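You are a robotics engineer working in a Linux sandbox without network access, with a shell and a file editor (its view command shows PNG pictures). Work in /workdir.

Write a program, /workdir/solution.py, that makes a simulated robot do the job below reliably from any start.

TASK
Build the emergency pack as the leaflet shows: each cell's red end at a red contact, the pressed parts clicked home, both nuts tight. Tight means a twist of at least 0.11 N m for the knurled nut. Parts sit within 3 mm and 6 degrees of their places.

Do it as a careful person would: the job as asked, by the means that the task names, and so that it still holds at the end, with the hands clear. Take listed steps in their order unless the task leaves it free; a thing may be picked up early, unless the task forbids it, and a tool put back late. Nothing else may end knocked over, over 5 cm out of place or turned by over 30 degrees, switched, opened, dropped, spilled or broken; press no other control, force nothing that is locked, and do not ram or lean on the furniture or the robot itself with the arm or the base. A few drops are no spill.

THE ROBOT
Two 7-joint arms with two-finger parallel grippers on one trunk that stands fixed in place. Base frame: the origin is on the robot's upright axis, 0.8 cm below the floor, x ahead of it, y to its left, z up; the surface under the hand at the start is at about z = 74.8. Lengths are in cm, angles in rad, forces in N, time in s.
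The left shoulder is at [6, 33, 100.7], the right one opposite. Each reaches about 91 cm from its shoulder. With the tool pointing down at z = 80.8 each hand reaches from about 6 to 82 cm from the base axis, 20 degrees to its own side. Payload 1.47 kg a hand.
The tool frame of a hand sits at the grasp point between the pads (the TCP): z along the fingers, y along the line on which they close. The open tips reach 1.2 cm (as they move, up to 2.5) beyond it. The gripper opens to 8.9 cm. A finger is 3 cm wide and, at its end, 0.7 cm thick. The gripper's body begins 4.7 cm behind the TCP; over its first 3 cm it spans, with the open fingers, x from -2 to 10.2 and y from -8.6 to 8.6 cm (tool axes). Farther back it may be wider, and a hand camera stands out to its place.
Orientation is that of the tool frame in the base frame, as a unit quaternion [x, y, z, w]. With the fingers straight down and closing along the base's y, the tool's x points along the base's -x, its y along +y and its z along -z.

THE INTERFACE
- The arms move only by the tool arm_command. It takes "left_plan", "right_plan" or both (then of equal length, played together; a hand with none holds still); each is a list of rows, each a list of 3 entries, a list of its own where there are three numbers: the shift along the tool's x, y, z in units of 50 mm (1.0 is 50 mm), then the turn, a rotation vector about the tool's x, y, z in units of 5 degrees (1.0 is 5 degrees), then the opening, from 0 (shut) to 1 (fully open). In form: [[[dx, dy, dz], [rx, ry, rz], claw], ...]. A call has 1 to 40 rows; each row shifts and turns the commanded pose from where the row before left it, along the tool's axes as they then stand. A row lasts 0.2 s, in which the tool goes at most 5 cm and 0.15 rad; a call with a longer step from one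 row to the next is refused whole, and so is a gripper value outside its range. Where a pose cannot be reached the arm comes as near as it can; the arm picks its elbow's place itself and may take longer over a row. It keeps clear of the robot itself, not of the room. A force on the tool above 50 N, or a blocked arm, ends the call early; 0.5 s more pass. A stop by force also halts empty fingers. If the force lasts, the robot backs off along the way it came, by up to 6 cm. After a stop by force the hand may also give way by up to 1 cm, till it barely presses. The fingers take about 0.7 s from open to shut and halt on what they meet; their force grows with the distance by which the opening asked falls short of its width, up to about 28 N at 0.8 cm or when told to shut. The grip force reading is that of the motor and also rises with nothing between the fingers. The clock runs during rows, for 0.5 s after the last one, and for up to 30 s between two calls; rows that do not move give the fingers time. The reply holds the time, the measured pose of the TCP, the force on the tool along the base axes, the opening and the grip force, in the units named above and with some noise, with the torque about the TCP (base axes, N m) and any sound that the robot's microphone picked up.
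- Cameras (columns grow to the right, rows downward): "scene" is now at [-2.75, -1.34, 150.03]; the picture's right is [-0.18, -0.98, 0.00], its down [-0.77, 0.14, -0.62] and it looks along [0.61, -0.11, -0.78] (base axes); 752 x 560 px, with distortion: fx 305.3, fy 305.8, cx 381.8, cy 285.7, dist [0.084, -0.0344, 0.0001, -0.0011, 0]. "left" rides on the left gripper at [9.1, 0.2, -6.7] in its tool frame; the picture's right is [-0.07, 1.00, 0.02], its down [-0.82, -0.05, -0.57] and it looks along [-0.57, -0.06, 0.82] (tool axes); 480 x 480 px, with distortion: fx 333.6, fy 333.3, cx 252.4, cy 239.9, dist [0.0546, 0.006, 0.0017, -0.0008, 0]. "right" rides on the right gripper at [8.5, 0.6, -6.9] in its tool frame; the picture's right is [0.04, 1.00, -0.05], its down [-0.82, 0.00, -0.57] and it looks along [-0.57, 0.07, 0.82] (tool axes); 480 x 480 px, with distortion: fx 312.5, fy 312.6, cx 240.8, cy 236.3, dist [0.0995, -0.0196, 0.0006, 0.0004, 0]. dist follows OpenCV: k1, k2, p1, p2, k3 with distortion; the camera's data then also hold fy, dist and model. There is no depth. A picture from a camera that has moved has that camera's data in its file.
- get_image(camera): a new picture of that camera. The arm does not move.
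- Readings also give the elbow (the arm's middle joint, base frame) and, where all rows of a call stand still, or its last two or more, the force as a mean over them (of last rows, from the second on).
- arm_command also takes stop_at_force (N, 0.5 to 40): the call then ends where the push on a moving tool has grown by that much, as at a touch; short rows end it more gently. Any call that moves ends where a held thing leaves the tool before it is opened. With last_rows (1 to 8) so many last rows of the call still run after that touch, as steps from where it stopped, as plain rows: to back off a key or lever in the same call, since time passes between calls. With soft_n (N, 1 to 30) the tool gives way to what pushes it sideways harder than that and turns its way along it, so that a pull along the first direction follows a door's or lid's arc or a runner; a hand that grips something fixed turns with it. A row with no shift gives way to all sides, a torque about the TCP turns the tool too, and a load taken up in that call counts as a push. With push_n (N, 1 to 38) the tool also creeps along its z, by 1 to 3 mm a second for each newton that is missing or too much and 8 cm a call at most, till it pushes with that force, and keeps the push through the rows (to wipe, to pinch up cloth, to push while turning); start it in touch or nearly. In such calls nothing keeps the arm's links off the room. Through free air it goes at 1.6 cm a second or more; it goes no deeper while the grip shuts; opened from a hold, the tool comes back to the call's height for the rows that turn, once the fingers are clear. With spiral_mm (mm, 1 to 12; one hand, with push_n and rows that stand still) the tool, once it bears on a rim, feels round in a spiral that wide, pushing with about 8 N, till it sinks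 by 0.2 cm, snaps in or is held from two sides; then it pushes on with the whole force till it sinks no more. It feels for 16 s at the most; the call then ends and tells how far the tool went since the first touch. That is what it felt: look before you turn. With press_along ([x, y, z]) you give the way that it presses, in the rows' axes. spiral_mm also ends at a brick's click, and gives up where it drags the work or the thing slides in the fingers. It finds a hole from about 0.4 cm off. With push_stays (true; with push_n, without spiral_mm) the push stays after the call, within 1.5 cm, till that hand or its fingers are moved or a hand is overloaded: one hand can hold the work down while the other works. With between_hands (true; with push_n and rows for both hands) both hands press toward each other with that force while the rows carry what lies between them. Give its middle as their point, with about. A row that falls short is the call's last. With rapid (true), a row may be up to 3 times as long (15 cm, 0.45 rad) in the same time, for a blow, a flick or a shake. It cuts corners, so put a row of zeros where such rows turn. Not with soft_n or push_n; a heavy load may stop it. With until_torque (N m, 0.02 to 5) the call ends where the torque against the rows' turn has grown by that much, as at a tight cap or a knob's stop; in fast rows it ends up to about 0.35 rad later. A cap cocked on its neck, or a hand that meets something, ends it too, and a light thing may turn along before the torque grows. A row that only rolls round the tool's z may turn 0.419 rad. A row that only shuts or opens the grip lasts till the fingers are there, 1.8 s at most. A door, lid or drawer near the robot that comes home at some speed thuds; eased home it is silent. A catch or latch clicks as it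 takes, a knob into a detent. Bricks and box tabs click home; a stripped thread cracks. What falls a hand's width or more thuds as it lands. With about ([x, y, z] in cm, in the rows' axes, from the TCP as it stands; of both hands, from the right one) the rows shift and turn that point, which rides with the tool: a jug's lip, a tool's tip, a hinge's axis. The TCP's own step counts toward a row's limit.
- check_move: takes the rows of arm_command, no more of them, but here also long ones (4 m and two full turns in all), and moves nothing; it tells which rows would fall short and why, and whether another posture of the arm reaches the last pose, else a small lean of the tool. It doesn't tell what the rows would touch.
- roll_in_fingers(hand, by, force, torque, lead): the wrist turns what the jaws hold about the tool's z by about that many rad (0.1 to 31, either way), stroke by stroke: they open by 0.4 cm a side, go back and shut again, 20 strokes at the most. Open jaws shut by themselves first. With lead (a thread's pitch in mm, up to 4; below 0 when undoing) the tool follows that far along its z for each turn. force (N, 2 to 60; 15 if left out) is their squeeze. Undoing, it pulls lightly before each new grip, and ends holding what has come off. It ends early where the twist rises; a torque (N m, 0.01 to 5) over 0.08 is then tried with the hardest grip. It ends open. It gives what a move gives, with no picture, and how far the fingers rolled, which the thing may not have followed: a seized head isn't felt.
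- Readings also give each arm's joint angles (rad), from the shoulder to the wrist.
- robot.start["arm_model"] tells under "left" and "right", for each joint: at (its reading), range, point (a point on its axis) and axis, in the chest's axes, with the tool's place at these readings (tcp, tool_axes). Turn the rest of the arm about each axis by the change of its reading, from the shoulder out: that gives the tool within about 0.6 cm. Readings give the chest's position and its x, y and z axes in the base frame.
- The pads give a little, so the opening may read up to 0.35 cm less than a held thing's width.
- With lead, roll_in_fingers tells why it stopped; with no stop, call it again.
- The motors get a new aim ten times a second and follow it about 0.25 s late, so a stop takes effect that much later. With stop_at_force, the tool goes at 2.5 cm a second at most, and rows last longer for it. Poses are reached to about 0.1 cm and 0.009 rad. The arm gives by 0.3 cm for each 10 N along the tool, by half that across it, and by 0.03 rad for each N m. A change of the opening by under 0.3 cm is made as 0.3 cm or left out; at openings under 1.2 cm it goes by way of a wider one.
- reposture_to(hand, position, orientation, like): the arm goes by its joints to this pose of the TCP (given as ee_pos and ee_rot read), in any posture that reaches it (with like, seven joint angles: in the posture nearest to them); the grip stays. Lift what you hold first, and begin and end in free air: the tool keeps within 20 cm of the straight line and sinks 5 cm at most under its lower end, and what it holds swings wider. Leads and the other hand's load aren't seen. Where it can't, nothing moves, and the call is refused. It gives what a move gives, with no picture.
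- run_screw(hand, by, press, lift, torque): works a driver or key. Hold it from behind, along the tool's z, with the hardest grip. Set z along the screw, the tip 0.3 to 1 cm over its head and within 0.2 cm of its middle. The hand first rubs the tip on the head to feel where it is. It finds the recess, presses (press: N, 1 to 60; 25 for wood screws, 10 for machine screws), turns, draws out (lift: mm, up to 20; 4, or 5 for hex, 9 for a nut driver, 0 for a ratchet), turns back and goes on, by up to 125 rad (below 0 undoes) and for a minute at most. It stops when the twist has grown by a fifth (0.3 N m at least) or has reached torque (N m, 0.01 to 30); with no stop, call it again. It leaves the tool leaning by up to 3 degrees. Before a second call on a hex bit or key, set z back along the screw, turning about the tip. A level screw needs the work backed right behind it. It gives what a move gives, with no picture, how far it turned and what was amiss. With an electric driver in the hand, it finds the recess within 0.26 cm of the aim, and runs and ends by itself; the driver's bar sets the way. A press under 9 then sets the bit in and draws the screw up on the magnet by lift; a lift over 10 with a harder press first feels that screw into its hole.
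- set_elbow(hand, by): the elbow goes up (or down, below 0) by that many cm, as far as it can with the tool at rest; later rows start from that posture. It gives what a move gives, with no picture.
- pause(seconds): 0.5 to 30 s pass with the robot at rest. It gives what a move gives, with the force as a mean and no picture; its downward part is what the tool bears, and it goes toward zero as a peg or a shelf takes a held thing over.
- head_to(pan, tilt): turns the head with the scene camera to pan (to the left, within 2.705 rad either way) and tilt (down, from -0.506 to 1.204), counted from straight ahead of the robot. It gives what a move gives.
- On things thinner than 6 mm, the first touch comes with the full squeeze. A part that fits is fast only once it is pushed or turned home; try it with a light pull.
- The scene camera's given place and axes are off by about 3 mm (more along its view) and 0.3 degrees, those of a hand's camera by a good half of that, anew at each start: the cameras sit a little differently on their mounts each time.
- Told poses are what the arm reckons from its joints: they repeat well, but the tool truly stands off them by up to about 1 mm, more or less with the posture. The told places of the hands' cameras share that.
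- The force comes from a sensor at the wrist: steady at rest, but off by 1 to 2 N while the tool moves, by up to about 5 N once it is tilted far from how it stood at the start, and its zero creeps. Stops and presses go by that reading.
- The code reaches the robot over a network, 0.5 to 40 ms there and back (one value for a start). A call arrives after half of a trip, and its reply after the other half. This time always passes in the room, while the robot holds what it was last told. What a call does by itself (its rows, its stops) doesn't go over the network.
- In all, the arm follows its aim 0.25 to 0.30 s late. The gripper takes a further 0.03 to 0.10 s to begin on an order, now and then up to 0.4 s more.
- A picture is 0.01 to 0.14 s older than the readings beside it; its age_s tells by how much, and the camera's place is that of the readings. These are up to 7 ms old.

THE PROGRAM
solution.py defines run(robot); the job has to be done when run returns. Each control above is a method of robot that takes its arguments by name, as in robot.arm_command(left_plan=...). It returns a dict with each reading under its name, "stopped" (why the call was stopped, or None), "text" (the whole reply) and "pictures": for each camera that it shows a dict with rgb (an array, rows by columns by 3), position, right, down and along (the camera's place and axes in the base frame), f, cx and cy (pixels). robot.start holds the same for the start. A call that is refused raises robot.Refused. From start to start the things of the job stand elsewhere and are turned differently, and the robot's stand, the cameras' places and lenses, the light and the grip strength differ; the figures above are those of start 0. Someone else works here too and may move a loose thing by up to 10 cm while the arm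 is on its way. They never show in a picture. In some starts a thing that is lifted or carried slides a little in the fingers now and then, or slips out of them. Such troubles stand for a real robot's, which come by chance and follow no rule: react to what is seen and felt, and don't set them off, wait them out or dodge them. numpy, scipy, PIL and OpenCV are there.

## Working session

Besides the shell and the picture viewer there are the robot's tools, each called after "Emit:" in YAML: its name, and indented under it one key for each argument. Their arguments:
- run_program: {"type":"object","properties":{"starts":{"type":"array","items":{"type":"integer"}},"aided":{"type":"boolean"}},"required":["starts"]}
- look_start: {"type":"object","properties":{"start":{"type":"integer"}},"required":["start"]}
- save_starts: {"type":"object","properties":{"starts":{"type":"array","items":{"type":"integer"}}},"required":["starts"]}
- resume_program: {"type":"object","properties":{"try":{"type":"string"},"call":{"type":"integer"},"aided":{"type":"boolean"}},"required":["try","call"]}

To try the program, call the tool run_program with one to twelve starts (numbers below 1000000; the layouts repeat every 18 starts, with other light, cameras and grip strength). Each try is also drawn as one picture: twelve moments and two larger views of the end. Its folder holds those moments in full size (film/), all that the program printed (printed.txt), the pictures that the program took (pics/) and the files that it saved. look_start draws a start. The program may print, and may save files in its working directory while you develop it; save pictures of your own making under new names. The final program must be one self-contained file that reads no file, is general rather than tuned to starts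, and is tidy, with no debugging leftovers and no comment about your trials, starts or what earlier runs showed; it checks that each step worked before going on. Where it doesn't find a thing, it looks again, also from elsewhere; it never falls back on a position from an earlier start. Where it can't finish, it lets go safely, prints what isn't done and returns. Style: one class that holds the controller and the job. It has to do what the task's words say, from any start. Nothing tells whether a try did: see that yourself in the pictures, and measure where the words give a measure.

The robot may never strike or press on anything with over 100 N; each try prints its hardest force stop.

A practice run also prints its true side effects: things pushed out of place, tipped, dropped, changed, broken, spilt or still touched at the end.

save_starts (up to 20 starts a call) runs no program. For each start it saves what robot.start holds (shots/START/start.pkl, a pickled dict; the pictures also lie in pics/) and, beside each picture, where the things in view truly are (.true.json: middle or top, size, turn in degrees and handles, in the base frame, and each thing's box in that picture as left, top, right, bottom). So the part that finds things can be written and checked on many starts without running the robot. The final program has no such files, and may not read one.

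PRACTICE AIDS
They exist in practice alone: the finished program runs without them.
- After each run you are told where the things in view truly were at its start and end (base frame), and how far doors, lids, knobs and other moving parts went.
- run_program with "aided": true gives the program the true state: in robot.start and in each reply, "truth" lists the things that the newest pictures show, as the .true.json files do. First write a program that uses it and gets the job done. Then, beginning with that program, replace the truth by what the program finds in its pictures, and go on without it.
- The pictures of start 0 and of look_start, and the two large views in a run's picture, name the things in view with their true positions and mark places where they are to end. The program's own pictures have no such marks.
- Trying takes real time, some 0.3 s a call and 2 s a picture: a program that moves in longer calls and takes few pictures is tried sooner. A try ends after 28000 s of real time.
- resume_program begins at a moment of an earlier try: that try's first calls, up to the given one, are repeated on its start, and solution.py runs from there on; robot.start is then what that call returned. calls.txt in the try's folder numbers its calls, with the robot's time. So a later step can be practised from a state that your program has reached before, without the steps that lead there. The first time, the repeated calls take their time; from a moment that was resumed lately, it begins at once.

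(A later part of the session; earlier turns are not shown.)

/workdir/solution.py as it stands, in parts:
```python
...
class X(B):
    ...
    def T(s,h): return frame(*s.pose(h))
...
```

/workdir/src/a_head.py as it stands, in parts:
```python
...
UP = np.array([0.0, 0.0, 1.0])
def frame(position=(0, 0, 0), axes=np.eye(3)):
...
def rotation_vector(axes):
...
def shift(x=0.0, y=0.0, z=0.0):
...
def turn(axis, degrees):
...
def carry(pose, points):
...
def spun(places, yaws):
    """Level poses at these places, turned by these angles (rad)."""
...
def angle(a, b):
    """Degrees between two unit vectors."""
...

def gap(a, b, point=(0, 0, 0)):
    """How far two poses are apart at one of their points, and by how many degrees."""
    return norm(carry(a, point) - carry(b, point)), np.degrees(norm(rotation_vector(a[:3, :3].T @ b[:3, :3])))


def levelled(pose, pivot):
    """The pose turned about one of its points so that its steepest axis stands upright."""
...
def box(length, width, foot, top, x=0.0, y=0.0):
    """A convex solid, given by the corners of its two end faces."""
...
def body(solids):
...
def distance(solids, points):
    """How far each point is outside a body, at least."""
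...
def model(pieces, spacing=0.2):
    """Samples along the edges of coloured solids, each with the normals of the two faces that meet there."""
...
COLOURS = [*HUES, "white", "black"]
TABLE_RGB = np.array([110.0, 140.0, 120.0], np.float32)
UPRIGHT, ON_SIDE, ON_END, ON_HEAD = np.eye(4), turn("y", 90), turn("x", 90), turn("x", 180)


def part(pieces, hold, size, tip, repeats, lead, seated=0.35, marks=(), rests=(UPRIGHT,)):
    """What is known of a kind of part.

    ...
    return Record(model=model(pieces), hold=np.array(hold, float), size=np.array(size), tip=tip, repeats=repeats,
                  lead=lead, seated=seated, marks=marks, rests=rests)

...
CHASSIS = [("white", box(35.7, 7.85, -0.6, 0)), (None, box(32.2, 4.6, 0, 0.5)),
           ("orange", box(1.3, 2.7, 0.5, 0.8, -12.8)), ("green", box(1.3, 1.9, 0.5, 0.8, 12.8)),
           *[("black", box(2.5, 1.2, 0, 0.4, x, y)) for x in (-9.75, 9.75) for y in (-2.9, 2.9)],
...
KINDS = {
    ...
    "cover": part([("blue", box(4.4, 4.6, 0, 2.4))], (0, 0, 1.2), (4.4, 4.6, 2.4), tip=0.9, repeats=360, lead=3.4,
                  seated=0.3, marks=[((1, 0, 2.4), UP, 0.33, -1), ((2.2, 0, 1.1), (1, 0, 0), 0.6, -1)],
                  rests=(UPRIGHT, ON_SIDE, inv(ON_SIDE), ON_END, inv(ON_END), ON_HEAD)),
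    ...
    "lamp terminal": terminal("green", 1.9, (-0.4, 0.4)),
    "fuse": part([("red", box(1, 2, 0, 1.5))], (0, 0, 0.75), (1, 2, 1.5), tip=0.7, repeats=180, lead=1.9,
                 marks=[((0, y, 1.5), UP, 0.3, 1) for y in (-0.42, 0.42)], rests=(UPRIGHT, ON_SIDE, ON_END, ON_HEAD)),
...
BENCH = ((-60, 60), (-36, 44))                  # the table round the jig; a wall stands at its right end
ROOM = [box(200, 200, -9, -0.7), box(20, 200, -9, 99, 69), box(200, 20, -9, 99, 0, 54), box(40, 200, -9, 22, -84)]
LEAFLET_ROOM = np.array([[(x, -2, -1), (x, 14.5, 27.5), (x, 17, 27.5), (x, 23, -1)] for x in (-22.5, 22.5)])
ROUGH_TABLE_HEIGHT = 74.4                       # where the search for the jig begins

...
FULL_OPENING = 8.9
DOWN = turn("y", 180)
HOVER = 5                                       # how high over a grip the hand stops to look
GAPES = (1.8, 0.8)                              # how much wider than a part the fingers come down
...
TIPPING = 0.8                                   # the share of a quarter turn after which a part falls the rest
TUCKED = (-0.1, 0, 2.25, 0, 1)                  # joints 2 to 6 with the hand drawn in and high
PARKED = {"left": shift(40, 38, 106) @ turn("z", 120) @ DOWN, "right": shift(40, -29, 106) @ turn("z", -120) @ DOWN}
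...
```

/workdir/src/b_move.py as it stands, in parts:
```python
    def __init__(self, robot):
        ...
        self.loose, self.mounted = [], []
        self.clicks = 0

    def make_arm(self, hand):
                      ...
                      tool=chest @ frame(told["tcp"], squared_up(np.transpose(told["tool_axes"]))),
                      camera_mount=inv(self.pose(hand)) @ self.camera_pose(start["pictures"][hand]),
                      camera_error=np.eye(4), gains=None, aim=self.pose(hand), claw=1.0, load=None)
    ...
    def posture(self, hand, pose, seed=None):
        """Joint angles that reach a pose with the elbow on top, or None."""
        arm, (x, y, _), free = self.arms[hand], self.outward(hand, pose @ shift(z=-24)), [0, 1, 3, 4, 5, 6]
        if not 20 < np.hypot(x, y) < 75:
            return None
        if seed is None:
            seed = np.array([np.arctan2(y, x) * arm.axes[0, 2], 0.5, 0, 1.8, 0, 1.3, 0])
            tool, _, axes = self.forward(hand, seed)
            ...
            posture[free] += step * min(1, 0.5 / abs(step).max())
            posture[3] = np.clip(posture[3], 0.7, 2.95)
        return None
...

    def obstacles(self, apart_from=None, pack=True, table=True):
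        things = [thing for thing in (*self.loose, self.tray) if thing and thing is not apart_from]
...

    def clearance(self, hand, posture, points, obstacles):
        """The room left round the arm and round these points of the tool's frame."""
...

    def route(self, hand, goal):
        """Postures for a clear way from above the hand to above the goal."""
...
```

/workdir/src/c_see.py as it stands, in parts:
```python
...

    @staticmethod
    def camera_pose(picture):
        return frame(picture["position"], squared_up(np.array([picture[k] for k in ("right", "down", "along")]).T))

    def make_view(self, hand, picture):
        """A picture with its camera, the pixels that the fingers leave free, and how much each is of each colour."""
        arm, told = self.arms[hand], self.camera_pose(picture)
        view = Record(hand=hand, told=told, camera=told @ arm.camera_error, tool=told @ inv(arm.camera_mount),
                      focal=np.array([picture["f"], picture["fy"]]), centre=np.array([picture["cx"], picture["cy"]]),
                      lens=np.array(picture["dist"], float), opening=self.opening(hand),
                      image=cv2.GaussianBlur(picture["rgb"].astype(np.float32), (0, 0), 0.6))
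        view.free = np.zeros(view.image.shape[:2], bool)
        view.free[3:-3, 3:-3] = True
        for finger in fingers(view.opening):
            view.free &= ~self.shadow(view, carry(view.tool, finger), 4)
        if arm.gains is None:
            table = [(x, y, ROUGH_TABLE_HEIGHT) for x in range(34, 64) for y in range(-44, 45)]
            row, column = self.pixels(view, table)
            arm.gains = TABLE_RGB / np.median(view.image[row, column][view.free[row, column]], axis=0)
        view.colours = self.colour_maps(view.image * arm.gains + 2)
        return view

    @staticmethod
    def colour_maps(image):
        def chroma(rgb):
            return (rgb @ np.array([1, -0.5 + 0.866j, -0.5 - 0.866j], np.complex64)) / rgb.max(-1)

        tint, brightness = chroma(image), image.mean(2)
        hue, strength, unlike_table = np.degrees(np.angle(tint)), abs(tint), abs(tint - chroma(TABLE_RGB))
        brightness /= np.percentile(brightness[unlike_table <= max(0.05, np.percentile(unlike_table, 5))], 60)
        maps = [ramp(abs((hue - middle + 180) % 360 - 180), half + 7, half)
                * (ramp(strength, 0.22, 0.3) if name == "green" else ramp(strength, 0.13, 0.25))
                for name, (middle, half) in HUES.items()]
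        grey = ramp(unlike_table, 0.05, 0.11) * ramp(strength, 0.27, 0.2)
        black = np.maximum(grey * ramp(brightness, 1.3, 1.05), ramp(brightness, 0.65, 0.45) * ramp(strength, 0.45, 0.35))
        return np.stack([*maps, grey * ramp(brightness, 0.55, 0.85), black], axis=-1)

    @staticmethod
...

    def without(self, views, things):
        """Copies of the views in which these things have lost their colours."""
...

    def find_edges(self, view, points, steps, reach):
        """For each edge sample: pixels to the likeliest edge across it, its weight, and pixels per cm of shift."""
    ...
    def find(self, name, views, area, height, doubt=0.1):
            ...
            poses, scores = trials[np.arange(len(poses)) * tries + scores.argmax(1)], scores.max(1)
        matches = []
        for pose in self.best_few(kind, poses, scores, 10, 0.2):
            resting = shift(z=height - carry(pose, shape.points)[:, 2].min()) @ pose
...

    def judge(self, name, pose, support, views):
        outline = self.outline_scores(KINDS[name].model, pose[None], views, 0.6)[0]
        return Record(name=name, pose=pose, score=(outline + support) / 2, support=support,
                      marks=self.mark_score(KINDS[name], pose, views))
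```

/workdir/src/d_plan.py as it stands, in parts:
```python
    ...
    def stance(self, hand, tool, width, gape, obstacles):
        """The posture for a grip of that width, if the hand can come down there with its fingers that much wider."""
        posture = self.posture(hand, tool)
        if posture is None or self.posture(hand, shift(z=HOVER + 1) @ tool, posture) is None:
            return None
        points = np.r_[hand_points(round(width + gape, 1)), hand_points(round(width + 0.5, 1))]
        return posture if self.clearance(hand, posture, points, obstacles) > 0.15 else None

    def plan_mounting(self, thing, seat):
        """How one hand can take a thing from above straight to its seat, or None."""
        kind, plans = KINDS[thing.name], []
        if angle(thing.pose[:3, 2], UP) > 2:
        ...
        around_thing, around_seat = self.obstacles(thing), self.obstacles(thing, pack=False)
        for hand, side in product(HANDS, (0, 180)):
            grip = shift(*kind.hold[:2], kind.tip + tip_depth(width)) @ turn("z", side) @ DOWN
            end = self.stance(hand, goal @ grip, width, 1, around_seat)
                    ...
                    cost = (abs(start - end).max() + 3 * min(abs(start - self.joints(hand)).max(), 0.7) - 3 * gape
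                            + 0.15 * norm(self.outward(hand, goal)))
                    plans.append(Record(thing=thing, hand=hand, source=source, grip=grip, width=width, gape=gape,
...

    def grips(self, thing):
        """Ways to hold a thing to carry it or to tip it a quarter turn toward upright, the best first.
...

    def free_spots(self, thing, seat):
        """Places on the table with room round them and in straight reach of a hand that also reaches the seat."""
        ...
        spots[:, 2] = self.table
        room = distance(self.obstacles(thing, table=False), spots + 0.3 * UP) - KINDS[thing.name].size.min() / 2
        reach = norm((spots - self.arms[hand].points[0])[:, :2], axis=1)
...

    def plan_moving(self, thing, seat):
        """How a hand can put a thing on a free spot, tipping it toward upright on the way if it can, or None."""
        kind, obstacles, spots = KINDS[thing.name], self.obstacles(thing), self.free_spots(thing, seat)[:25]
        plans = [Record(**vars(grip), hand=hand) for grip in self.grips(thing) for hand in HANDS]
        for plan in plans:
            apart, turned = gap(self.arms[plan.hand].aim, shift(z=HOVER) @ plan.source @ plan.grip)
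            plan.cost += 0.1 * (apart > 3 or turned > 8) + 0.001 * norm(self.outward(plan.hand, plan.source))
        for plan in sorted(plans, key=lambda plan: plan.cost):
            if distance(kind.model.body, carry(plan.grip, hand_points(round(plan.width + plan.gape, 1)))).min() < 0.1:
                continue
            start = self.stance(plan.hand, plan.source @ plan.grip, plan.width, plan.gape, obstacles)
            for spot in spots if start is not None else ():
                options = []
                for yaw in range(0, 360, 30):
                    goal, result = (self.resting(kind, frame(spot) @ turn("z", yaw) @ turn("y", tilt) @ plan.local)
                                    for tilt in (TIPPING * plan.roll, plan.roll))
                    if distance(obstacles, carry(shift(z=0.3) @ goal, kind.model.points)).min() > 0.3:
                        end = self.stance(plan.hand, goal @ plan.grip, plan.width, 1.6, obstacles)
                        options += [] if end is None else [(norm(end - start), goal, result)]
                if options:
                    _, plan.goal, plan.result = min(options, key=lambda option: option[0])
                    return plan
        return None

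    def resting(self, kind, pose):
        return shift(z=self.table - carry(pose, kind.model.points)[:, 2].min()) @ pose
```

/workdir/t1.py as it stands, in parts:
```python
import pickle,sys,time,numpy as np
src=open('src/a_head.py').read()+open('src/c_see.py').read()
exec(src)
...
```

View /workdir/v/a.png

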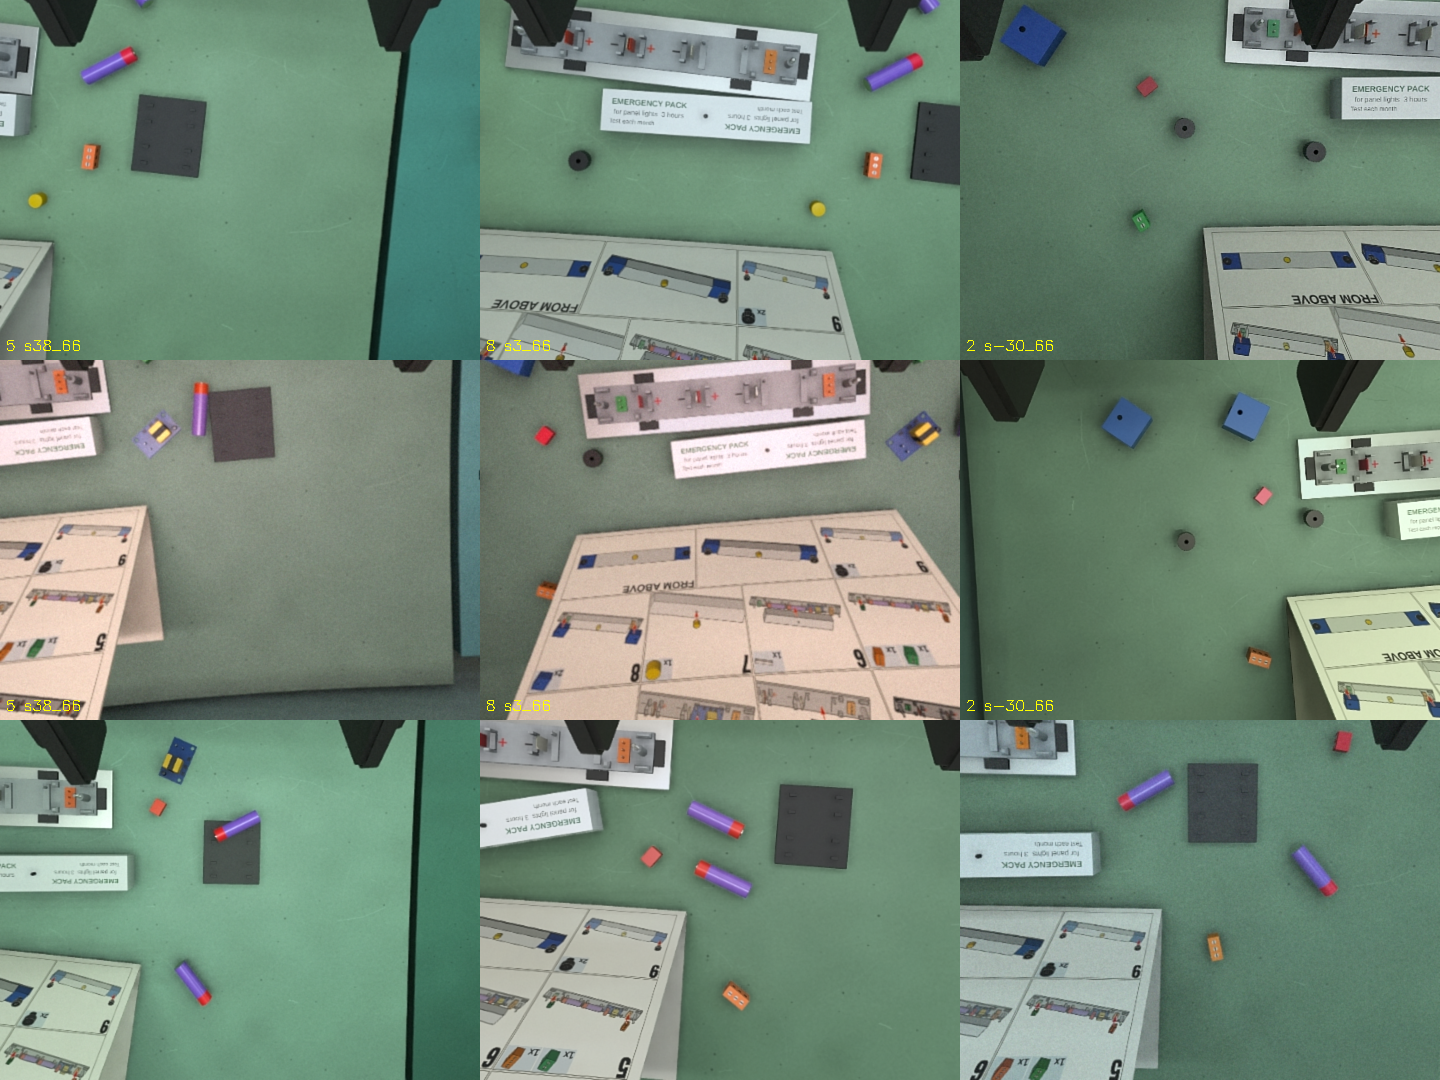

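```bash
cd /workdir && cat > ed.py <<'EOF'
def sub(path,old,new,count=1):
    p='/workdir/src/'+path if '/' not in path else path
    s=open(p).read(); assert s.count(old)>=1,('missing',old[:60]); assert count==0 or s.count(old)==count,('many',old[:60]); open(p,'w').write(s.replace(old,new))
def between(path,a,b,new):
    p='/workdir/src/'+path if '/' not in path else path
    s=open(p).read(); i=s.index(a); j=s.index(b,i+1) if b else len(s); open(p,'w').write(s[:i]+new+s[j:])
EOF
python3 - <<'EOF'
from ed import *
between('a_head.py','ROOM = [','ROUGH_TABLE','''WALLS = [box(20, 200, -9, 99, 69), box(200, 20, -9, 99, 0, 54), box(40, 200, -9, 22, -84)]    # the last: the next table
LEAFLET_ROOM = np.array([[(x, -1.5, -1), (x, 14.5, 27.5), (x, 17, 27.5), (x, 21, -1)] for x in (-21.9, 21.9)])
''')
sub('b_move.py','''        arm, (x, y, _), free = self.arms[hand], self.outward(hand, pose @ shift(z=-24)), [0, 1, 3, 4, 5, 6]
        if not 20 < np.hypot(x, y) < 75:
            return None
''','''        arm, free = self.arms[hand], [0, 1, 3, 4, 5, 6]
        x, y, z = carry(inv(pose @ WRIST), arm.points[0])
        if not 15 < np.hypot(np.hypot(x, y) - WRIST_OFFSET, z) < ARM_LENGTH:
            return None
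''')
sub('b_move.py','''            seed = np.array([np.arctan2(y''','''            x, y, _ = self.outward(hand, pose @ WRIST)
            seed = np.array([np.arctan2(y''')
sub('b_move.py','posture[3], 0.7, 2.95','posture[3], 0.5, 2.95')
sub('a_head.py','HOVER = 5 ','WRIST, WRIST_OFFSET, ARM_LENGTH = shift(z=-24.7), 7.6, 65.2\nHOVER = 5 ')
between('b_move.py','    def obstacles','    def clearance','''    def obstacles(self, apart_from=None, floor=-0.1, pack=True):
        """All that is in the way, with the table's top taken as that much higher."""
        things = [thing for thing in (*self.loose, self.tray) if thing and thing is not apart_from]
        solids = [carry(thing.pose, solid) for thing in things for _, solid in KINDS[thing.name].model.pieces]
        solids += [carry(self.chassis, solid) for solid in WALLS + [solid for _, solid in self.pack_pieces() if pack]]
        return body([*solids, carry(self.leaflet.pose, LEAFLET_ROOM), box(400, 400, 0, self.table + floor)])

''')
between('b_move.py','    def route',None,'''    def free_air(self, hand):
        """A measure of the room that a posture leaves round the arm and its load, above anything that lies loose."""
        load, points = self.arms[hand].load, hand_points(round(self.opening(hand), 1))[::2]
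        if load:
            points = np.r_[points, carry(inv(load.grip), KINDS[load.thing.name].model.points[:200])]
        obstacles = self.obstacles(load and load.thing, floor=3.2)
        return lambda posture: self.clearance(hand, posture, points, obstacles)

    def route(self, hand, goal, heights):
        """Postures for a clear way from above the hand to above the goal, at the lowest of these heights that has one."""
        room = self.free_air(hand)
        for height, tuck in product(heights, (False, True)):
            ends = []
            for pose, seed in ((self.arms[hand].aim, self.joints(hand)), (goal, self.posture(hand, goal))):
                rise = max(self.table + height - pose[2, 3], 0)
                ends.append(self.posture(hand, frame(rise * (UP - self.outward(hand, pose) / 300)) @ pose, seed))
            if any(end is None for end in ends) or (tuck and not height):
                continue
            stations = [ends[0], *(np.r_[end[0], TUCKED, end[6]] for end in ends if tuck), ends[1]]
            least = min(1.0, room(ends[0]) - 0.05, room(ends[1]) - 0.05)
            if all(room(posture) > least for a, b in zip(stations, stations[1:])
                   for posture in np.linspace(a, b, int(abs(b - a) @ (20, 20, 10, 15, 8, 8, 4)) + 2)):
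                return stations
        raise RuntimeError("there is no clear way for the arm")

    def travel(self, hand, goal):
        """Takes one hand to a pose in free air, after the other has made room."""
        other, = set(HANDS) - {hand}
        if goal is not PARKED[hand] and not near(self.arms[other].aim, PARKED[other], 3, 10):
            self.travel(other, PARKED[other])
        if self.leaflet is None:
            self.swing(hand, self.posture(hand, goal))
        else:
            short = near(self.arms[hand].aim, goal, 9, 20)
            first, *stations = self.route(hand, goal, (0, 11, 15, 21, 29)[not short:])
            if not near(self.arms[hand].aim, self.forward(hand, first)[0], 0.5, 2):
                self.glide(hand, self.forward(hand, first)[0])
            if not (short and near(self.forward(hand, stations[0])[0], goal, 0.5, 2) and abs(stations[0] - first).max() < 0.6):
                for posture in stations:
                    self.swing(hand, posture)
        self.glide(hand, goal, still=2)

''')
sub('a_head.py','''def gap(a, b, point=(0, 0, 0)):
    """How far two poses are apart at one of their points, and by how many degrees."""
    return norm(carry(a, point) - carry(b, point)), np.degrees(norm(rotation_vector(a[:3, :3].T @ b[:3, :3])))
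''','''def near(a, b, apart, degrees, point=(0, 0, 0)):
    """Whether two poses agree within a distance, taken at one of their points, and an angle."""
    return (norm(carry(a, point) - carry(b, point)) < apart
            and norm(rotation_vector(a[:3, :3].T @ b[:3, :3])) < np.radians(degrees))
''')
between('d_plan.py','        for hand, side in product(HANDS, (0, 180))','            grip = shift','''        reach = {hand: norm(self.outward(hand, goal)) for hand in HANDS}
        for hand, side in product([hand for hand in HANDS if reach[hand] <= max(69, min(reach.values()))], (0, 180)):
''')
sub('d_plan.py','0.15 * norm(self.outward(hand, goal))','0.15 * reach[hand]')
between('d_plan.py','    def grips','    def free_spots','''    @staticmethod
    def pad_place(heights, floor):
        """Where on the pads the middle of a part is held best, as across, depth from the tips and firmness.

        heights: for each lean of the tool in which the part is on the table, how high its middle is then.
        """
        across, depth = np.linspace(-1.5, 1.5, 61), 0.6
        for lean, height in heights.items():
            sine, cosine = -np.sin(np.radians(lean)), np.cos(np.radians(lean))
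            depth = np.minimum(depth, (height - floor - 1.55 * abs(sine) + across * sine) / cosine)
        firmness = np.minimum(depth, 1.55 - abs(across)) - 0.01 * abs(across)
        return across[firmness.argmax()], depth[firmness.argmax()], firmness.max()

    def grips(self, thing):
        """Ways to hold a thing to carry it, or to roll it a quarter turn toward upright, each with its cost."""
        kind = KINDS[thing.name]
        source = levelled(thing.pose, kind.hold)
        x, y = source[:2, abs(source[2, :3]).argmin()]
        for spin, roll in product(range(0, 360, 15), (0, -90, 90)):
            local = inv(spun([carry(source, kind.hold)], np.arctan2(y, x) + np.radians(spin))[0]) @ source
            skew = 0 if kind.repeats == 0 and abs(source[2, 2]) > 0.5 else abs((spin + 45) % 90 - 45)
            (length, width, _), gain = abs(local[:3, :3]) @ kind.size, (turn("y", roll) @ local)[2, 2] - local[2, 2]
            if width > 7 or (roll and (skew or gain < 0.5)):
                continue
            heights = {tilt: -carry(turn("y", tilt) @ local, kind.model.points)[:, 2].min() for tilt in (0, TIPPING * roll)}
            for lean, floor in product(LEANS, (0.12, 0.4, 0.8, 1.1)):
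                across, depth, firmness = self.pad_place({lean + tilt: heights[tilt] for tilt in heights}, floor)
                if abs(lean + TIPPING * roll) > max(LEANS) + 1 or firmness < -0.1:
                    continue
                grip = inv(local) @ turn("y", lean) @ DOWN @ shift(-across, 0, depth - tip_depth(width))
                for slide, gape in product((0, -0.17, 0.17, -0.33, 0.33) if length > 6.4 else (0,), GAPES):
                    yield Record(thing=thing, source=source, local=local, grip=shift(slide * kind.size[0]) @ grip,
                                 width=width, gape=gape, roll=roll, seat=None, way=(spin, lean, slide),
                                 cost=abs(lean) / 100 + np.sqrt(skew) / 6 + abs(slide) + floor / 10 - firmness
                                 - 2 * gain - 0.4 * gape)

''')
between('d_plan.py','    def plan_moving','    def resting','''    def plan_moving(self, thing, seat):
        """How a hand can put a thing on a free spot, tipping it toward upright on the way if it can, or None."""
        shape, obstacles, spots = KINDS[thing.name].model, self.obstacles(thing), self.free_spots(thing, seat)
        plans, beyond_reach = [Record(**vars(grip), hand=hand) for grip in self.grips(thing) for hand in HANDS], set()
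        for plan in plans:
            there = np.allclose(self.arms[plan.hand].aim[:3, :3], (plan.source @ plan.grip)[:3, :3], atol=0.12)
            plan.cost += 0.001 * norm(self.outward(plan.hand, plan.source)) - 0.15 * there
        for plan in sorted(plans, key=lambda plan: plan.cost):
            tool, open_hand = plan.source @ plan.grip, hand_points(round(plan.width + plan.gape, 1))
            if (plan.hand, plan.way) in beyond_reach or self.posture(plan.hand, tool) is None:
                beyond_reach.add((plan.hand, plan.way))
            elif distance(shape.body, carry(plan.grip, open_hand)).min() > 0.1:
                start = self.stance(plan.hand, tool, plan.width, plan.gape, obstacles)
                if start is not None and any(self.plan_landing(plan, start, spot, obstacles) for spot in spots[:25]):
                    return plan
        return None

    def plan_landing(self, plan, start, spot, obstacles):
        """Adds to a plan the pose in which the thing is let go at the spot and that in which it ends, if there is one."""
        kind, options = KINDS[plan.thing.name], []
        for yaw in range(0, 360, 30):
            goal, result = (self.resting(kind, frame(spot) @ turn("z", yaw) @ turn("y", tilt) @ plan.local)
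                            for tilt in (TIPPING * plan.roll, plan.roll))
            if distance(self.obstacles(plan.thing, floor=-9), carry(goal, kind.model.points[:100])).min() > 2:
                end = self.stance(plan.hand, goal @ plan.grip, plan.width, GAPES[0], obstacles)
                options += [] if end is None else [(norm(end - start), goal, result)]
        if options:
            _, plan.goal, plan.result = min(options, key=lambda option: option[0])
        return bool(options)

''')
sub('d_plan.py','self.obstacles(thing, table=False)','self.obstacles(thing, floor=-9)')
sub('d_plan.py','''        posture = self.posture(hand, tool)
        if posture is None or self.posture(hand, shift(z=HOVER + 1) @ tool, posture) is None:
            return None
        points = np.r_[hand_points(round(width + gape, 1)), hand_points(round(width + 0.5, 1))]
        return posture if self.clearance(hand, posture, points, obstacles) > 0.15 else None
''','''        points = np.r_[hand_points(round(width + gape, 1)), hand_points(round(width + 0.5, 1))]
        posture = self.posture(hand, tool) if distance(obstacles, carry(tool, points)).min() > 0.15 else None
        if posture is None or self.posture(hand, shift(z=HOVER + 1) @ tool, posture) is None:
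            return None
        return posture if self.clearance(hand, posture, points[:1], obstacles) > 0.15 else None
''')
between('c_see.py','    def without','    def find_edges','''    def without(self, views, pose, pieces):
        """Copies of the views in which these pieces, at a pose, have lost their colours and those like them."""
        copies = [Record(**{**vars(view), "colours": view.colours.copy()}) for view in views]
        for view, (colour, solid) in product(copies, pieces):
            kin = next((family for family in KINDRED if colour in family), COLOURS)
            view.colours[self.shadow(view, carry(pose, solid), 3)] *= [name not in kin for name in COLOURS]
        return copies

''')
sub('a_head.py','TABLE_RGB =','KINDRED = (("red", "orange", "yellow"), ("green",), ("blue", "purple"), ("white", "black", None))\nTABLE_RGB =')
between('c_see.py','        matches = []\n','    def judge','''
        def match(pose):
            resting = shift(z=height - carry(pose, shape.points)[:, 2].min()) @ pose
            return self.judge(name, *self.refine(shape, pose, views, (1, 1, doubt, 0.1, 0.1, 10), expected=resting), views)

        best = max(map(match, self.best_few(kind, poses, scores, 10, 0.2)), key=lambda thing: thing.merit)
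        centre = frame(carry(best.pose, shape.pieces[0][1].mean((0, 1))))
        turned = [match(centre @ turn("z", degrees) @ inv(centre) @ best.pose) for degrees in (0, 90, 180, 270)]
        return max(turned, key=lambda thing: thing.merit)

''')
between('c_see.py','    def judge',None,'''    def judge(self, name, pose, support, views):
        """A thing at a pose, with a score from 0 to 1 for how well the views bear it out."""
        score = (self.outline_scores(KINDS[name].model, pose[None], views, 0.6)[0] + support) / 2
        marks = self.mark_score(KINDS[name], pose, views)
        return Record(name=name, pose=pose, score=score, merit=score + 0.2 * marks + 0.04 * pose[2, 2])

''')
sub('c_see.py','Record(hand=hand, told=told,','Record(hand=hand, picture=picture, told=told,')
EOF
cat > src/e_job.py <<'EOF'
    # ----------------------------------------------------------------------------------------------------- the bench

    def overview(self):
        """Views of the whole bench from high up; from other places each time."""
        views, self.overviews = [], self.overviews + 1
        for hand, y in SURVEY_LINES:
            aside = frame(self.random.uniform((-4, -2, -3), (1, 7, 0)) * (self.overviews > 1))
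            for x, lean in ((62, 0), (66, 35)):
                self.travel(hand, aside @ shift(x, y, 108) @ turn("y", -lean) @ turn("z", 180) @ DOWN)
                if self.arms[hand].claw < 1:
                    self.set_fingers(hand, FULL_OPENING)
                views.append(self.look(hand))
        return views

    def learn_bench(self):
        """Sets up the cameras and finds the jig, the leaflet, the tray and the parts."""
        starts = {hand: self.make_view(hand, self.robot.start["pictures"][hand]) for hand in HANDS}
        for hand in reversed(HANDS):
            self.travel(hand, PARKED[hand])
        for _ in range(3):
            views = self.overview()
            for hand in HANDS:
                self.calibrate(hand, [view for view in views[1::2] if view.hand == hand] + [starts[hand]])
                self.arms[hand].gains = None
            views = [self.make_view(view.hand, view.picture) for view in views]
            chassis = self.find("chassis", views, (np.eye(4), ((40, 85), (-35, 35))), ROUGH_TABLE_HEIGHT, doubt=1)
            if not chassis or chassis.score < FOUND:
                continue
            self.chassis, self.table = chassis.pose, chassis.pose[2, 3] - JIG_HEIGHT
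            plain = self.without(views, self.chassis, CHASSIS)
            leaflet, tray = (self.find(name, plain, (self.chassis, BENCH), self.table) for name in ("leaflet", "tray"))
            if leaflet and leaflet.score > FOUND:
                self.leaflet, self.tray = leaflet, tray if tray and tray.score > FOUND else None
                self.measure_table()
                return self.find_parts(views)
        raise RuntimeError("the jig and the leaflet were not found")

    def measure_table(self):
        """Takes the height of the table from close views of both ends of the jig."""
        heights = []
        for hand, x, side in (("left", -6, 0), ("right", 6, 180)):
            self.sight_pack(self.two_views(hand, self.chassis @ shift(x, 0, 10) @ turn("z", side) @ DOWN, BESIDE), 0.3)
            heights.append(self.chassis[2, 3])
        self.chassis[2, 3] = np.mean(heights)
        self.table = self.chassis[2, 3] - JIG_HEIGHT

    def blank(self, views, things):
        """The views without the pack, the leaflet and these things."""
        views = self.without(views, self.chassis, self.pack_pieces())
        views = self.without(views, self.leaflet.pose, [("print", solid) for _, solid in KINDS["leaflet"].model.pieces])
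        for thing in filter(None, things):
            views = self.without(views, thing.pose, KINDS[thing.name].model.pieces)
        return views

    def find_parts(self, views):
        """Finds the parts that are still to be mounted."""
        views, self.loose = self.blank(views, [self.tray]), []
        for name in sorted((name for name, _ in STEPS[len(self.mounted):]), key=SEARCH_ORDER.index):
            thing = self.find(name, views, (self.chassis, BENCH), self.table)
            if thing and thing.score > FOUND:
                self.loose.append(thing)
                views = self.without(views, thing.pose, KINDS[name].model.pieces)

    def two_views(self, hand, hover, offsets):
        """Looks from beside a pose, at the first of these offsets that has room, then from the pose itself."""
        views, room, posture = [], self.free_air(hand), self.posture(hand, hover)
        for ahead, aside in offsets:
            pose = frame(ahead * np.cross(UP, hover[:3, 1]) + aside * hover[:3, 1] + UP) @ hover
            other = self.posture(hand, pose, posture)
            if other is not None and room(other) > 1 and (posture is None or abs(other - posture).max() < 1):
                self.travel(hand, pose)
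                views.append(self.look(hand))
                break
        self.travel(hand, hover)
        return [*views, self.look(hand)]

    def sight_pack(self, views, doubt=0.03):
        """Finds the chassis anew, as the hand that took these views has it before it."""
        load = self.arms[views[0].hand].load
        views = [Record(**vars(view)) for view in views]
        for view, (_, solid) in product(views, KINDS[load.thing.name].model.pieces if load else ()):
            view.free = view.free & ~self.shadow(view, carry(view.tool @ inv(load.grip), solid), 6)
        resting = shift(z=self.table + JIG_HEIGHT - self.chassis[2, 3]) @ self.chassis
        pose, support = self.refine(model(self.pack_pieces(), 0.3), resting, views, (0.3, 0.3, doubt, 0.01, 0.01, 0.5),
                                    reaches=(7, 5, 4, 3, 2, 2))
        if support < 0.25:
            raise RuntimeError("the chassis is not seen where it was")
        self.chassis = levelled(pose, np.zeros(3))

    def inspect(self, plan):
        """Hovers over a planned grip and takes the thing's pose from close by."""
        thing, kind, hover = plan.thing, KINDS[plan.thing.name], shift(z=HOVER) @ plan.source @ plan.grip
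        self.set_fingers(plan.hand, plan.width + plan.gape)
        views = self.blank(self.two_views(plan.hand, hover, AROUND), [other for other in self.loose if other is not thing])
        for span in (3, 12):
            seen = self.find(thing.name, views, (frame(carry(thing.pose, kind.hold)), [(-span, span)] * 2), self.table)
            if seen:
                free = self.judge(thing.name, *self.refine(kind.model, seen.pose, views, (1, 1, 1, 8, 8, 8)), views)
                seen = free if free.score > seen.score + 0.08 else seen
            if seen and seen.score > SURE:
                thing.pose = seen.pose
                return
        self.loose = [other for other in self.loose if other is not thing]
        raise RuntimeError("it is not where it was seen")

    # ------------------------------------------------------------------------------------------------------ handling

    def take(self, plan):
        """Comes down round a thing and shuts the fingers on it."""
        hand, arm, tool = plan.hand, self.arms[plan.hand], plan.source @ plan.grip
        arm.claw = min((plan.width + plan.gape) / FULL_OPENING, 1.0)
        self.glide(hand, shift(z=HOVER - 1) @ tool)
        if self.feel(hand, tool, step=0.25, force=4):
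            if arm.aim[2, 3] > tool[2, 3] + 0.3:
                raise RuntimeError("the fingers met something on their way down")
            self.glide(hand, shift(z=0.1) @ arm.aim)
        self.set_fingers(hand, 0)
        least = KINDS[plan.thing.name].size.min() if plan.seat is None else plan.width
        if not least - 0.35 < self.opening(hand) < plan.width + 0.25:
            self.set_fingers(hand, max(self.opening(hand), plan.width) + 1)
            raise RuntimeError("the fingers did not close on it")
        x, _, z = carry(inv(tool), self.pose(hand)[:3, 3])
        plan.grip, arm.load = plan.grip @ shift(x, 0, z), plan

    def rise(self, hand, height=HOVER):
        self.glide(hand, shift(z=height) @ self.arms[hand].aim, step=1.0)

    def let_go(self, hand, gape):
        self.arms[hand].load = None
        self.set_fingers(hand, self.opening(hand) + gape)
        self.rise(hand)

    def set_down(self, plan, goal, result):
        """Lowers the held thing toward a pose till it touches, and leaves it there."""
        tool = goal @ plan.grip
        self.travel(plan.hand, shift(z=HOVER) @ tool)
        if not self.feel(plan.hand, shift(z=0.8) @ tool, step=0.3, force=4):
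            self.feel(plan.hand, shift(z=-0.8) @ tool)
        elif self.arms[plan.hand].aim[2, 3] > tool[2, 3] + 1.4:
            raise RuntimeError("something lies where it was to be set down")
        plan.thing.pose = result
        self.let_go(plan.hand, GAPES[0])

    def in_hand(self, plan, view, expected):
        """The pose of the held thing in the frame of the tool, or None if it is not near the expected one."""
        pose, support = self.refine(KINDS[plan.thing.name].model, view.tool @ expected, [view], (0.2, 0.03, 0.2, 0.3, 3, 0.3),
                                    axes=view.tool[:3, :3], reaches=(8, 6, 4, 3, 2, 2))
        return inv(view.tool) @ pose if support > 0.3 else None

    def mount(self, plan):
        """Carries the part just gripped to its seat and makes it fast there."""
        hand, kind = plan.hand, KINDS[plan.thing.name]
        taken = self.in_hand(plan, self.look(hand), inv(plan.grip))
        if taken is None or not near(taken, inv(plan.grip), 0.3, 6, kind.hold):
            self.let_go(hand, plan.gape)
            raise RuntimeError("it does not lie in the fingers as planned")
        self.rise(hand)
        views = self.two_views(hand, shift(z=max(kind.lead + 1.5, 3.8)) @ self.chassis @ plan.seat @ plan.grip, BESIDE)
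        self.sight_pack(views)
        held = self.in_hand(plan, views[-1], taken)
        if held is None or not near(held, taken, 0.1, 3, kind.hold):
            raise RuntimeError("it slid in the fingers")
        clicks = self.clicks
        self.insert(plan)
        if plan.thing.name == "nut":
            self.tighten(hand)
        elif self.clicks == clicks:
            self.press(hand, self.chassis @ plan.seat @ plan.grip, kind.push)
        plan.thing.pose = self.chassis @ plan.seat
        self.let_go(hand, 1)
        if kind.push == FIRM_PUSH and self.clicks == clicks:
            self.press_with_tips(plan)
            if self.clicks == clicks:
                raise RuntimeError("it did not click home")
        self.check_seat(plan)

    def insert(self, plan):
        """Lowers the held part into its seat; where it is caught on the way, it is tried a little to each side."""
        hand, kind = plan.hand, KINDS[plan.thing.name]
        for x, y in PROBES:
            home = self.chassis @ plan.seat @ shift(x, y) @ plan.grip
            self.glide(hand, shift(z=kind.lead) @ home, step=0.7, still=1)
            touched = self.feel(hand, shift(z=-0.5) @ home)
            if not touched:
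                break
            if self.pose(hand)[2, 3] < home[2, 3] + kind.seated:
                return
            self.rise(hand, 0.4)
        raise RuntimeError("it does not find its way into its seat")

    def press(self, hand, home, most):
        """Pushes down by small steps, giving way to the sides, till a click or that force; then takes the load off."""
        arm, clicks, outward = self.arms[hand], self.clicks, self.outward(hand, home)
        touch = arm.aim
        for _ in range(30):
            force = self.force(hand)
            if self.clicks > clicks or force[2] > most or self.pose(hand)[2, 3] < home[2, 3] - 0.35:
                break
            step = 0.2 if force[2] < most - 5 else 0.1
            self.glide(hand, frame(0.02 * force * [1, 1, 0] - step * (UP + 0.35 * outward / norm(outward))) @ arm.aim, still=2)
        self.glide(hand, shift(z=self.pose(hand)[2, 3] - touch[2, 3]) @ touch, step=0.4)

    def press_with_tips(self, plan):
        """Presses a part home from above, where the grip was too weak for it."""
        hand, kind = plan.hand, KINDS[plan.thing.name]
        opening = 2 if plan.thing.name == "hood" else 0
        top = self.chassis @ plan.seat @ frame(kind.hold + UP * (kind.size[2] / 2 + tip_depth(opening)))
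        homes = [top @ turn("z", yaw) @ DOWN for yaw in (-90, 90, 0, 180)]
        obstacles = self.obstacles(plan.thing, pack=False)
        home = next((home for home in homes if self.stance(hand, home, opening, 0, obstacles) is not None), None)
        if home is None:
            raise RuntimeError("there is no room to press it home")
        self.set_fingers(hand, opening)
        self.travel(hand, shift(z=HOVER) @ home)
        if not self.feel(hand, shift(z=kind.seated + 0.3) @ home, step=0.3, force=4):
            self.feel(hand, shift(z=-0.4) @ home)
            self.press(hand, home, kind.push)
        self.rise(hand)

    def tighten(self, hand):
        """Runs the held nut down its stud till the twist is there."""
        self.arms[hand].load = None
        for _ in range(6):
            stopped = self.order(hand, None, self.robot.roll_in_fingers, hand=hand, by=25, force=30, torque=NUT_TWIST,
                                 lead=NUT_PITCH)
            if stopped and "torque asked for" in stopped:
                return
        self.let_go(hand, 1)
        raise RuntimeError("it did not come tight")

    def check_seat(self, plan):
        kind, view, seat = KINDS[plan.thing.name], self.look(plan.hand), self.chassis @ plan.seat
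        pose, support = self.refine(kind.model, seat, [view], (0.3, 0.3, 0.03, 0.1, 0.1, 4))
        if support < 0.3 or not near(pose, seat, 0.27, 5):
            raise RuntimeError("it is not seen in its seat")

    # ------------------------------------------------------------------------------------------------------- the job

    def plan(self, thing, seat):
        plan = self.plan_mounting(thing, seat) or self.plan_moving(thing, seat)
        if plan is None:
            raise RuntimeError("no hand can take it where it lies")
        return plan

    def choose(self, name):
        """The loose part for a step; of two alike, the one further left, as their seats go from left to right."""
        if sum(thing.name == name for thing in self.loose) < sum(kind == name for kind, _ in STEPS[len(self.mounted):]):
            self.find_parts(self.overview())
        things = [thing for thing in self.loose if thing.name == name]
        if not things:
            raise RuntimeError("it is not to be seen on the bench")
        return max(things, key=lambda thing: thing.pose[1, 3])

    def bring_home(self, thing, seat):
        """Looks at a thing and moves it, as often as it takes to have it in its seat."""
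        plan = self.plan(thing, seat)
        for _ in range(10):
            self.inspect(plan)
            plan = self.plan(thing, seat)
            if near(self.arms[plan.hand].aim, shift(z=HOVER) @ plan.source @ plan.grip, 1.6, 16):
                self.take(plan)
                if plan.seat is not None:
                    return self.mount(plan)
                self.rise(plan.hand)
                self.set_down(plan, plan.goal, plan.result)
                plan = self.plan(thing, seat)
        raise RuntimeError("it does not come to lie so that it can be mounted")

    def free_hands(self):
        """Lifts the hands off the work and puts back what they hold."""
        for hand, arm in self.arms.items():
            if arm.aim[2, 3] < self.table + 10:
                self.rise(hand, min(HOVER, self.table + 11 - arm.aim[2, 3]))
            if arm.load:
                self.set_down(arm.load, arm.load.source, arm.load.source)

    def do_step(self, name, seat):
        for _ in range(8):
            try:
                self.free_hands()
                thing = self.choose(name)
                self.bring_home(thing, seat)
            except RuntimeError as trouble:
                print(f"{name}: {trouble}")
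            else:
                self.loose = [other for other in self.loose if other is not thing]
                self.mounted.append((name, seat))
                return
        raise RuntimeError(f"the {name} could not be mounted")

    def build(self):
        try:
            self.learn_bench()
            for name, seat in STEPS:
                self.do_step(name, seat)
            print("The pack is built.")
        except RuntimeError as trouble:
            print(f"Stopped: {trouble}. Not done: {', '.join(name for name, _ in STEPS[len(self.mounted):])}.")
        try:
            self.free_hands()
            for hand in sorted(HANDS, key=lambda hand: self.arms[hand].aim[2, 3]):
                self.travel(hand, PARKED[hand])
        except RuntimeError as trouble:
            print(f"The hands could not be drawn back: {trouble}.")


def run(robot):
    PackBuilder(robot).build()
EOF
python3 - <<'EOF'
from ed import *
sub('b_move.py','self.clicks = 0','self.clicks = self.overviews = 0')
sub('a_head.py','seated=0.35, marks=()','seated=0.35, push=FIRM_PUSH, marks=()')
sub('a_head.py','seated=seated, marks','seated=seated, push=push, marks')
sub('a_head.py','seated=0.3, marks','seated=0.3, push=6, marks')
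sub('a_head.py','UPRIGHT, ON_SIDE, ON_END, ON_HEAD = ','FOUND, SURE = 0.4, 0.5                          # the scores that a match needs from afar and from close by\nFIRM_PUSH = 40                                  # the most that a part gets to make it click\nJIG_HEIGHT = 0.6\nUPRIGHT, ON_SIDE, ON_END, ON_HEAD = ')
sub('a_head.py','TUCKED = ','''AROUND, BESIDE = ((-5, 0), (0, 5), (0, -5), (5, 0)), ((0, 6), (0, -6))    # where a second view is taken from
PROBES = ((0, 0), (0.09, 0), (-0.09, 0), (0, 0.14), (0, -0.14), (0.18, 0), (-0.18, 0),
          *product((0.15, -0.15), repeat=2), (0.29, 0), (-0.29, 0), (0, 0.29), (0, -0.29))
TUCKED = ''')
sub('a_head.py','''[("red", box(1, 2, 0, 1.5))], (0, 0, 0.75)''','''[("red", box(1, 2, 0, 1.5))], (0.04, 0, 0.75)''')
EOF
cat > dev/harness.py <<'EOF'


# ======== development harness ========
import pickle, time, os
np.set_printoptions(suppress=True, precision=2, linewidth=200)
TN={'chassis':'pack chassis','board':'charger board','fuse':'plug-in fuse','cell':'battery cell','hood':'long hood','button':'test button','cover':'end cover','nut':'knurled nut'}
def desc(T):
    if T is None: return 'None'
    ax=T[:2,0] if abs(T[2,0])<.7 else T[:2,2]
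    return f"({T[0,3]:.2f},{T[1,3]:.2f},{T[2,3]:.2f} yaw {np.degrees(np.arctan2(ax[1],ax[0])):.1f} tilt {angle(T[:3,2],UP):.1f})"
class Dev(PackBuilder):
    def __init__(s,robot):
        s.f=open('log.txt','w'); s.shots=open('shots.pkls','wb'); s.n=0; s.calls=0; s.truth=[]; s.what='survey'; s.t0=time.time(); s.worst=(99,)
        super().__init__(robot)
    def log(s,*a): print(f"{s.calls}/{s.n} t{s.readings.get('t',0):.0f}",*a,file=s.f,flush=True)
    def state(s): return dict(table=s.table,chassis=s.chassis,leaflet=s.leaflet,tray=s.tray,loose=s.loose,mounted=s.mounted,arms=s.arms,readings={k:v for k,v in s.readings.items() if k not in('pictures','truth')})
    def look(s,hand):
        r=s.robot.get_image(camera=hand); s.calls+=1; s.truth=r.get('truth') or []
        pickle.dump(dict(n=s.n,call=s.calls,what=s.what,hand=hand,pic=r['pictures'][hand],truth=s.truth,state=s.state()),s.shots); s.shots.flush(); s.n+=1
        return s.make_view(hand,r['pictures'][hand])
    def true(s,name,pose):
        ts=[t for t in s.truth if t['name']==TN.get(name,name)]
        if not ts: return 'no truth'
        Q=carry(pose,KINDS[name].model.points); P=(Q.max(0)+Q.min(0))/2; t=min(ts,key=lambda t:norm(t['centre']-P))
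        return f"err {np.r_[(P-t['centre'])[:2],Q[:,2].min()-t['foot_top_z'][0]]} tyaw {t['yaw']} ttilt {t['tilt']}"
    def order(s,hand,aim,control,/,**k):
        s.calls+=1
        try: return super().order(hand,aim,control,**k)
        finally:
            r=s.readings; extra=[l for l in r['text'].split('\n') if not l.startswith(('left_','right_','chest','head pan','t:','left joints','right joints','truth')) and 'changed by as much' not in l]
            if extra: s.log('   |',' / '.join(extra)[:300],s.force(hand),'w',s.opening(hand),'z %.2f'%s.pose(hand)[2,3])
            if s.leaflet is not None:
                q=s.joints(hand); e=carry(inv(s.chassis),r[hand+'_elbow'])
                if abs(q[2])>.6 or e[0]>47: s.log('   elbow',hand,q,e)
            if aim is not None and not r['stopped'] and s.what!='press' and not near(aim,s.pose(hand),.2,1.5): s.log('   OFF',hand,desc(inv(aim)@s.pose(hand)),s.joints(hand))
    def find_parts(s,views):
        super().find_parts(views); s.log('parts',' '.join(f"{t.name[:5]}{t.score:.2f}{t.pose[:2,3].round()}" for t in s.loose)); pickle.dump(s.state(),open(f'world{s.overviews}.pkl','wb'))
    def measure_table(s):
        s.what='table'; super().measure_table(); s.log('table %.2f'%s.table,[t['foot_top_z'][0]-.6 for t in s.truth if t['name']=='pack chassis'])
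    def overview(s): s.what='survey'; return super().overview()
    def refine(s,*a,**k): s.last=super().refine(*a,**k); return s.last
    def judge(s,*a): r=super().judge(*a); s.judged=getattr(s,'judged',[])[-5:]+[r]; return r
    def sight_pack(s,views,*a):
        old=s.chassis
        try: super().sight_pack(views,*a)
        finally: s.log('  pack',views[0].hand,len(views),'moved',desc(inv(old)@s.last[0]),'sup %.2f'%s.last[1])
    def inspect(s,plan):
        s.what='inspect '+plan.thing.name; old=plan.thing.pose; s.judged=[]
        try: super().inspect(plan)
        finally: s.log(' inspect',plan.thing.name,plan.hand,desc(plan.thing.pose),'d %.1f'%norm((old-plan.thing.pose)[:3,3]),'sc',np.array([j.score for j in s.judged[-5:]]),s.true(plan.thing.name,plan.thing.pose))
    def take(s,plan):
        s.what='take'; T=plan.source@plan.grip; g=plan.grip
        try: super().take(plan)
        finally: s.log(' take',plan.hand,'mount' if plan.seat is not None else f'move {plan.way} roll {plan.roll} to {desc(plan.goal)}','gape',plan.gape,'w %.2f/%.2f'%(s.opening(plan.hand),plan.width),'g',s.readings[plan.hand+'_finger_force'],'off',(inv(g)@plan.grip)[:3,3],s.joints(plan.hand)[3:])
    def in_hand(s,plan,view,expected):
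        r=super().in_hand(plan,view,expected); P=inv(view.tool)@s.last[0]; h=KINDS[plan.thing.name].hold
        s.log('  held',plan.thing.name,'first' if s.what=='take' else 'second',carry(P,h)-carry(expected,h),np.degrees(rotation_vector(P[:3,:3]@expected[:3,:3].T)).round(1),'sup %.2f'%s.last[1],s.true(plan.thing.name,view.tool@inv(plan.grip))); s.what='seat '+plan.thing.name; return r
    def insert(s,plan):
        s.home=s.chassis@plan.seat@plan.grip; s.felt=[]
        try: super().insert(plan)
        finally: s.log('  insert',plan.thing.name,np.array(s.felt)); s.home=None
    def feel(s,hand,aim,*a,**k):
        r=super().feel(hand,aim,*a,**k)
        if getattr(s,'home',None) is not None: s.felt.append(s.pose(hand)[2,3]-s.home[2,3])
        elif r: s.log('   touch %.2f above aim'%(s.pose(hand)[2,3]-aim[2,3]),s.force(hand))
        return r
    def glide(s,hand,*a,**k):
        super().glide(hand,*a,**k)
        if s.what=='press': s.trace.append((s.force(hand),s.pose(hand)[2,3]))
    def press(s,hand,home,most):
        s.what='press'; s.trace=[(s.force(hand),s.pose(hand)[2,3])]; c=s.clicks
        try: super().press(hand,home,most)
        finally: s.what='check'; s.log('  press','click' if s.clicks>c else 'NOCLICK','peak',max((f for f,_ in s.trace),key=lambda f:f[2]),'z',np.array([z-home[2,3] for _,z in s.trace[-4:]]),'end',s.trace[-1][0],'n',len(s.trace))
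    def check_seat(s,plan):
        s.what='check '+plan.thing.name
        try: super().check_seat(plan)
        finally: s.log(' seat',plan.thing.name,desc(inv(s.chassis@plan.seat)@s.last[0]),'sup %.2f'%s.last[1],s.true(plan.thing.name,s.chassis@plan.seat))
    def bring_home(s,thing,seat):
        try: super().bring_home(thing,seat)
        except RuntimeError as e: s.log('TROUBLE',thing.name,e); raise
def run(robot):
    b=Dev(robot); b.build(); b.log('end',len(b.mounted),'real %.0f'%(time.time()-b.t0))
EOF
cat > mk.sh <<'EOF'
#!/bin/bash
cd /workdir; cat src/[a-z]_*.py > solution.py
for h in "$@"; do cat dev/$h.py >> solution.py; done
python3 -c "import ast;ast.parse(open('solution.py').read())" && wc -l solution.py
EOF
chmod +x mk.sh; cat > dev/survey_only.py <<'EOF'
def run(robot):
    b=Dev(robot); b.learn_bench(); b.log('end real %.0f'%(time.time()-b.t0))
EOF
./mk.sh harness; python3 - <<'EOF'
import pickle,numpy as np
np.set_printoptions(suppress=True,precision=2)
for h in('left','right'):
    A=np.array([np.r_[d[h+'_ee_pos'],d[h+'_joint angles']] for d in (pickle.load(open(f'/workdir/shots/{s}/start.pkl','rb')) for s in range(36))]); print(h,A.min(0),A.max(0),(A[:,-1]>0).sum())
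EOF
```

```text
1246 solution.py
left [35.94  0.72 98.97 -0.83 -1.04 -1.09  1.53 -0.72  1.16 -2.8 ] [ 46.32  65.55 109.74   1.72   0.14   0.59   2.21   0.25   1.82   2.82] 2
right [ 36.02 -39.96  97.76  -1.09  -0.86  -1.41   1.65  -0.76   1.13  -2.77] [ 55.16  -4.24 108.84   1.92   0.19   0.72   2.23   0.32   1.63   2.65] 1
```

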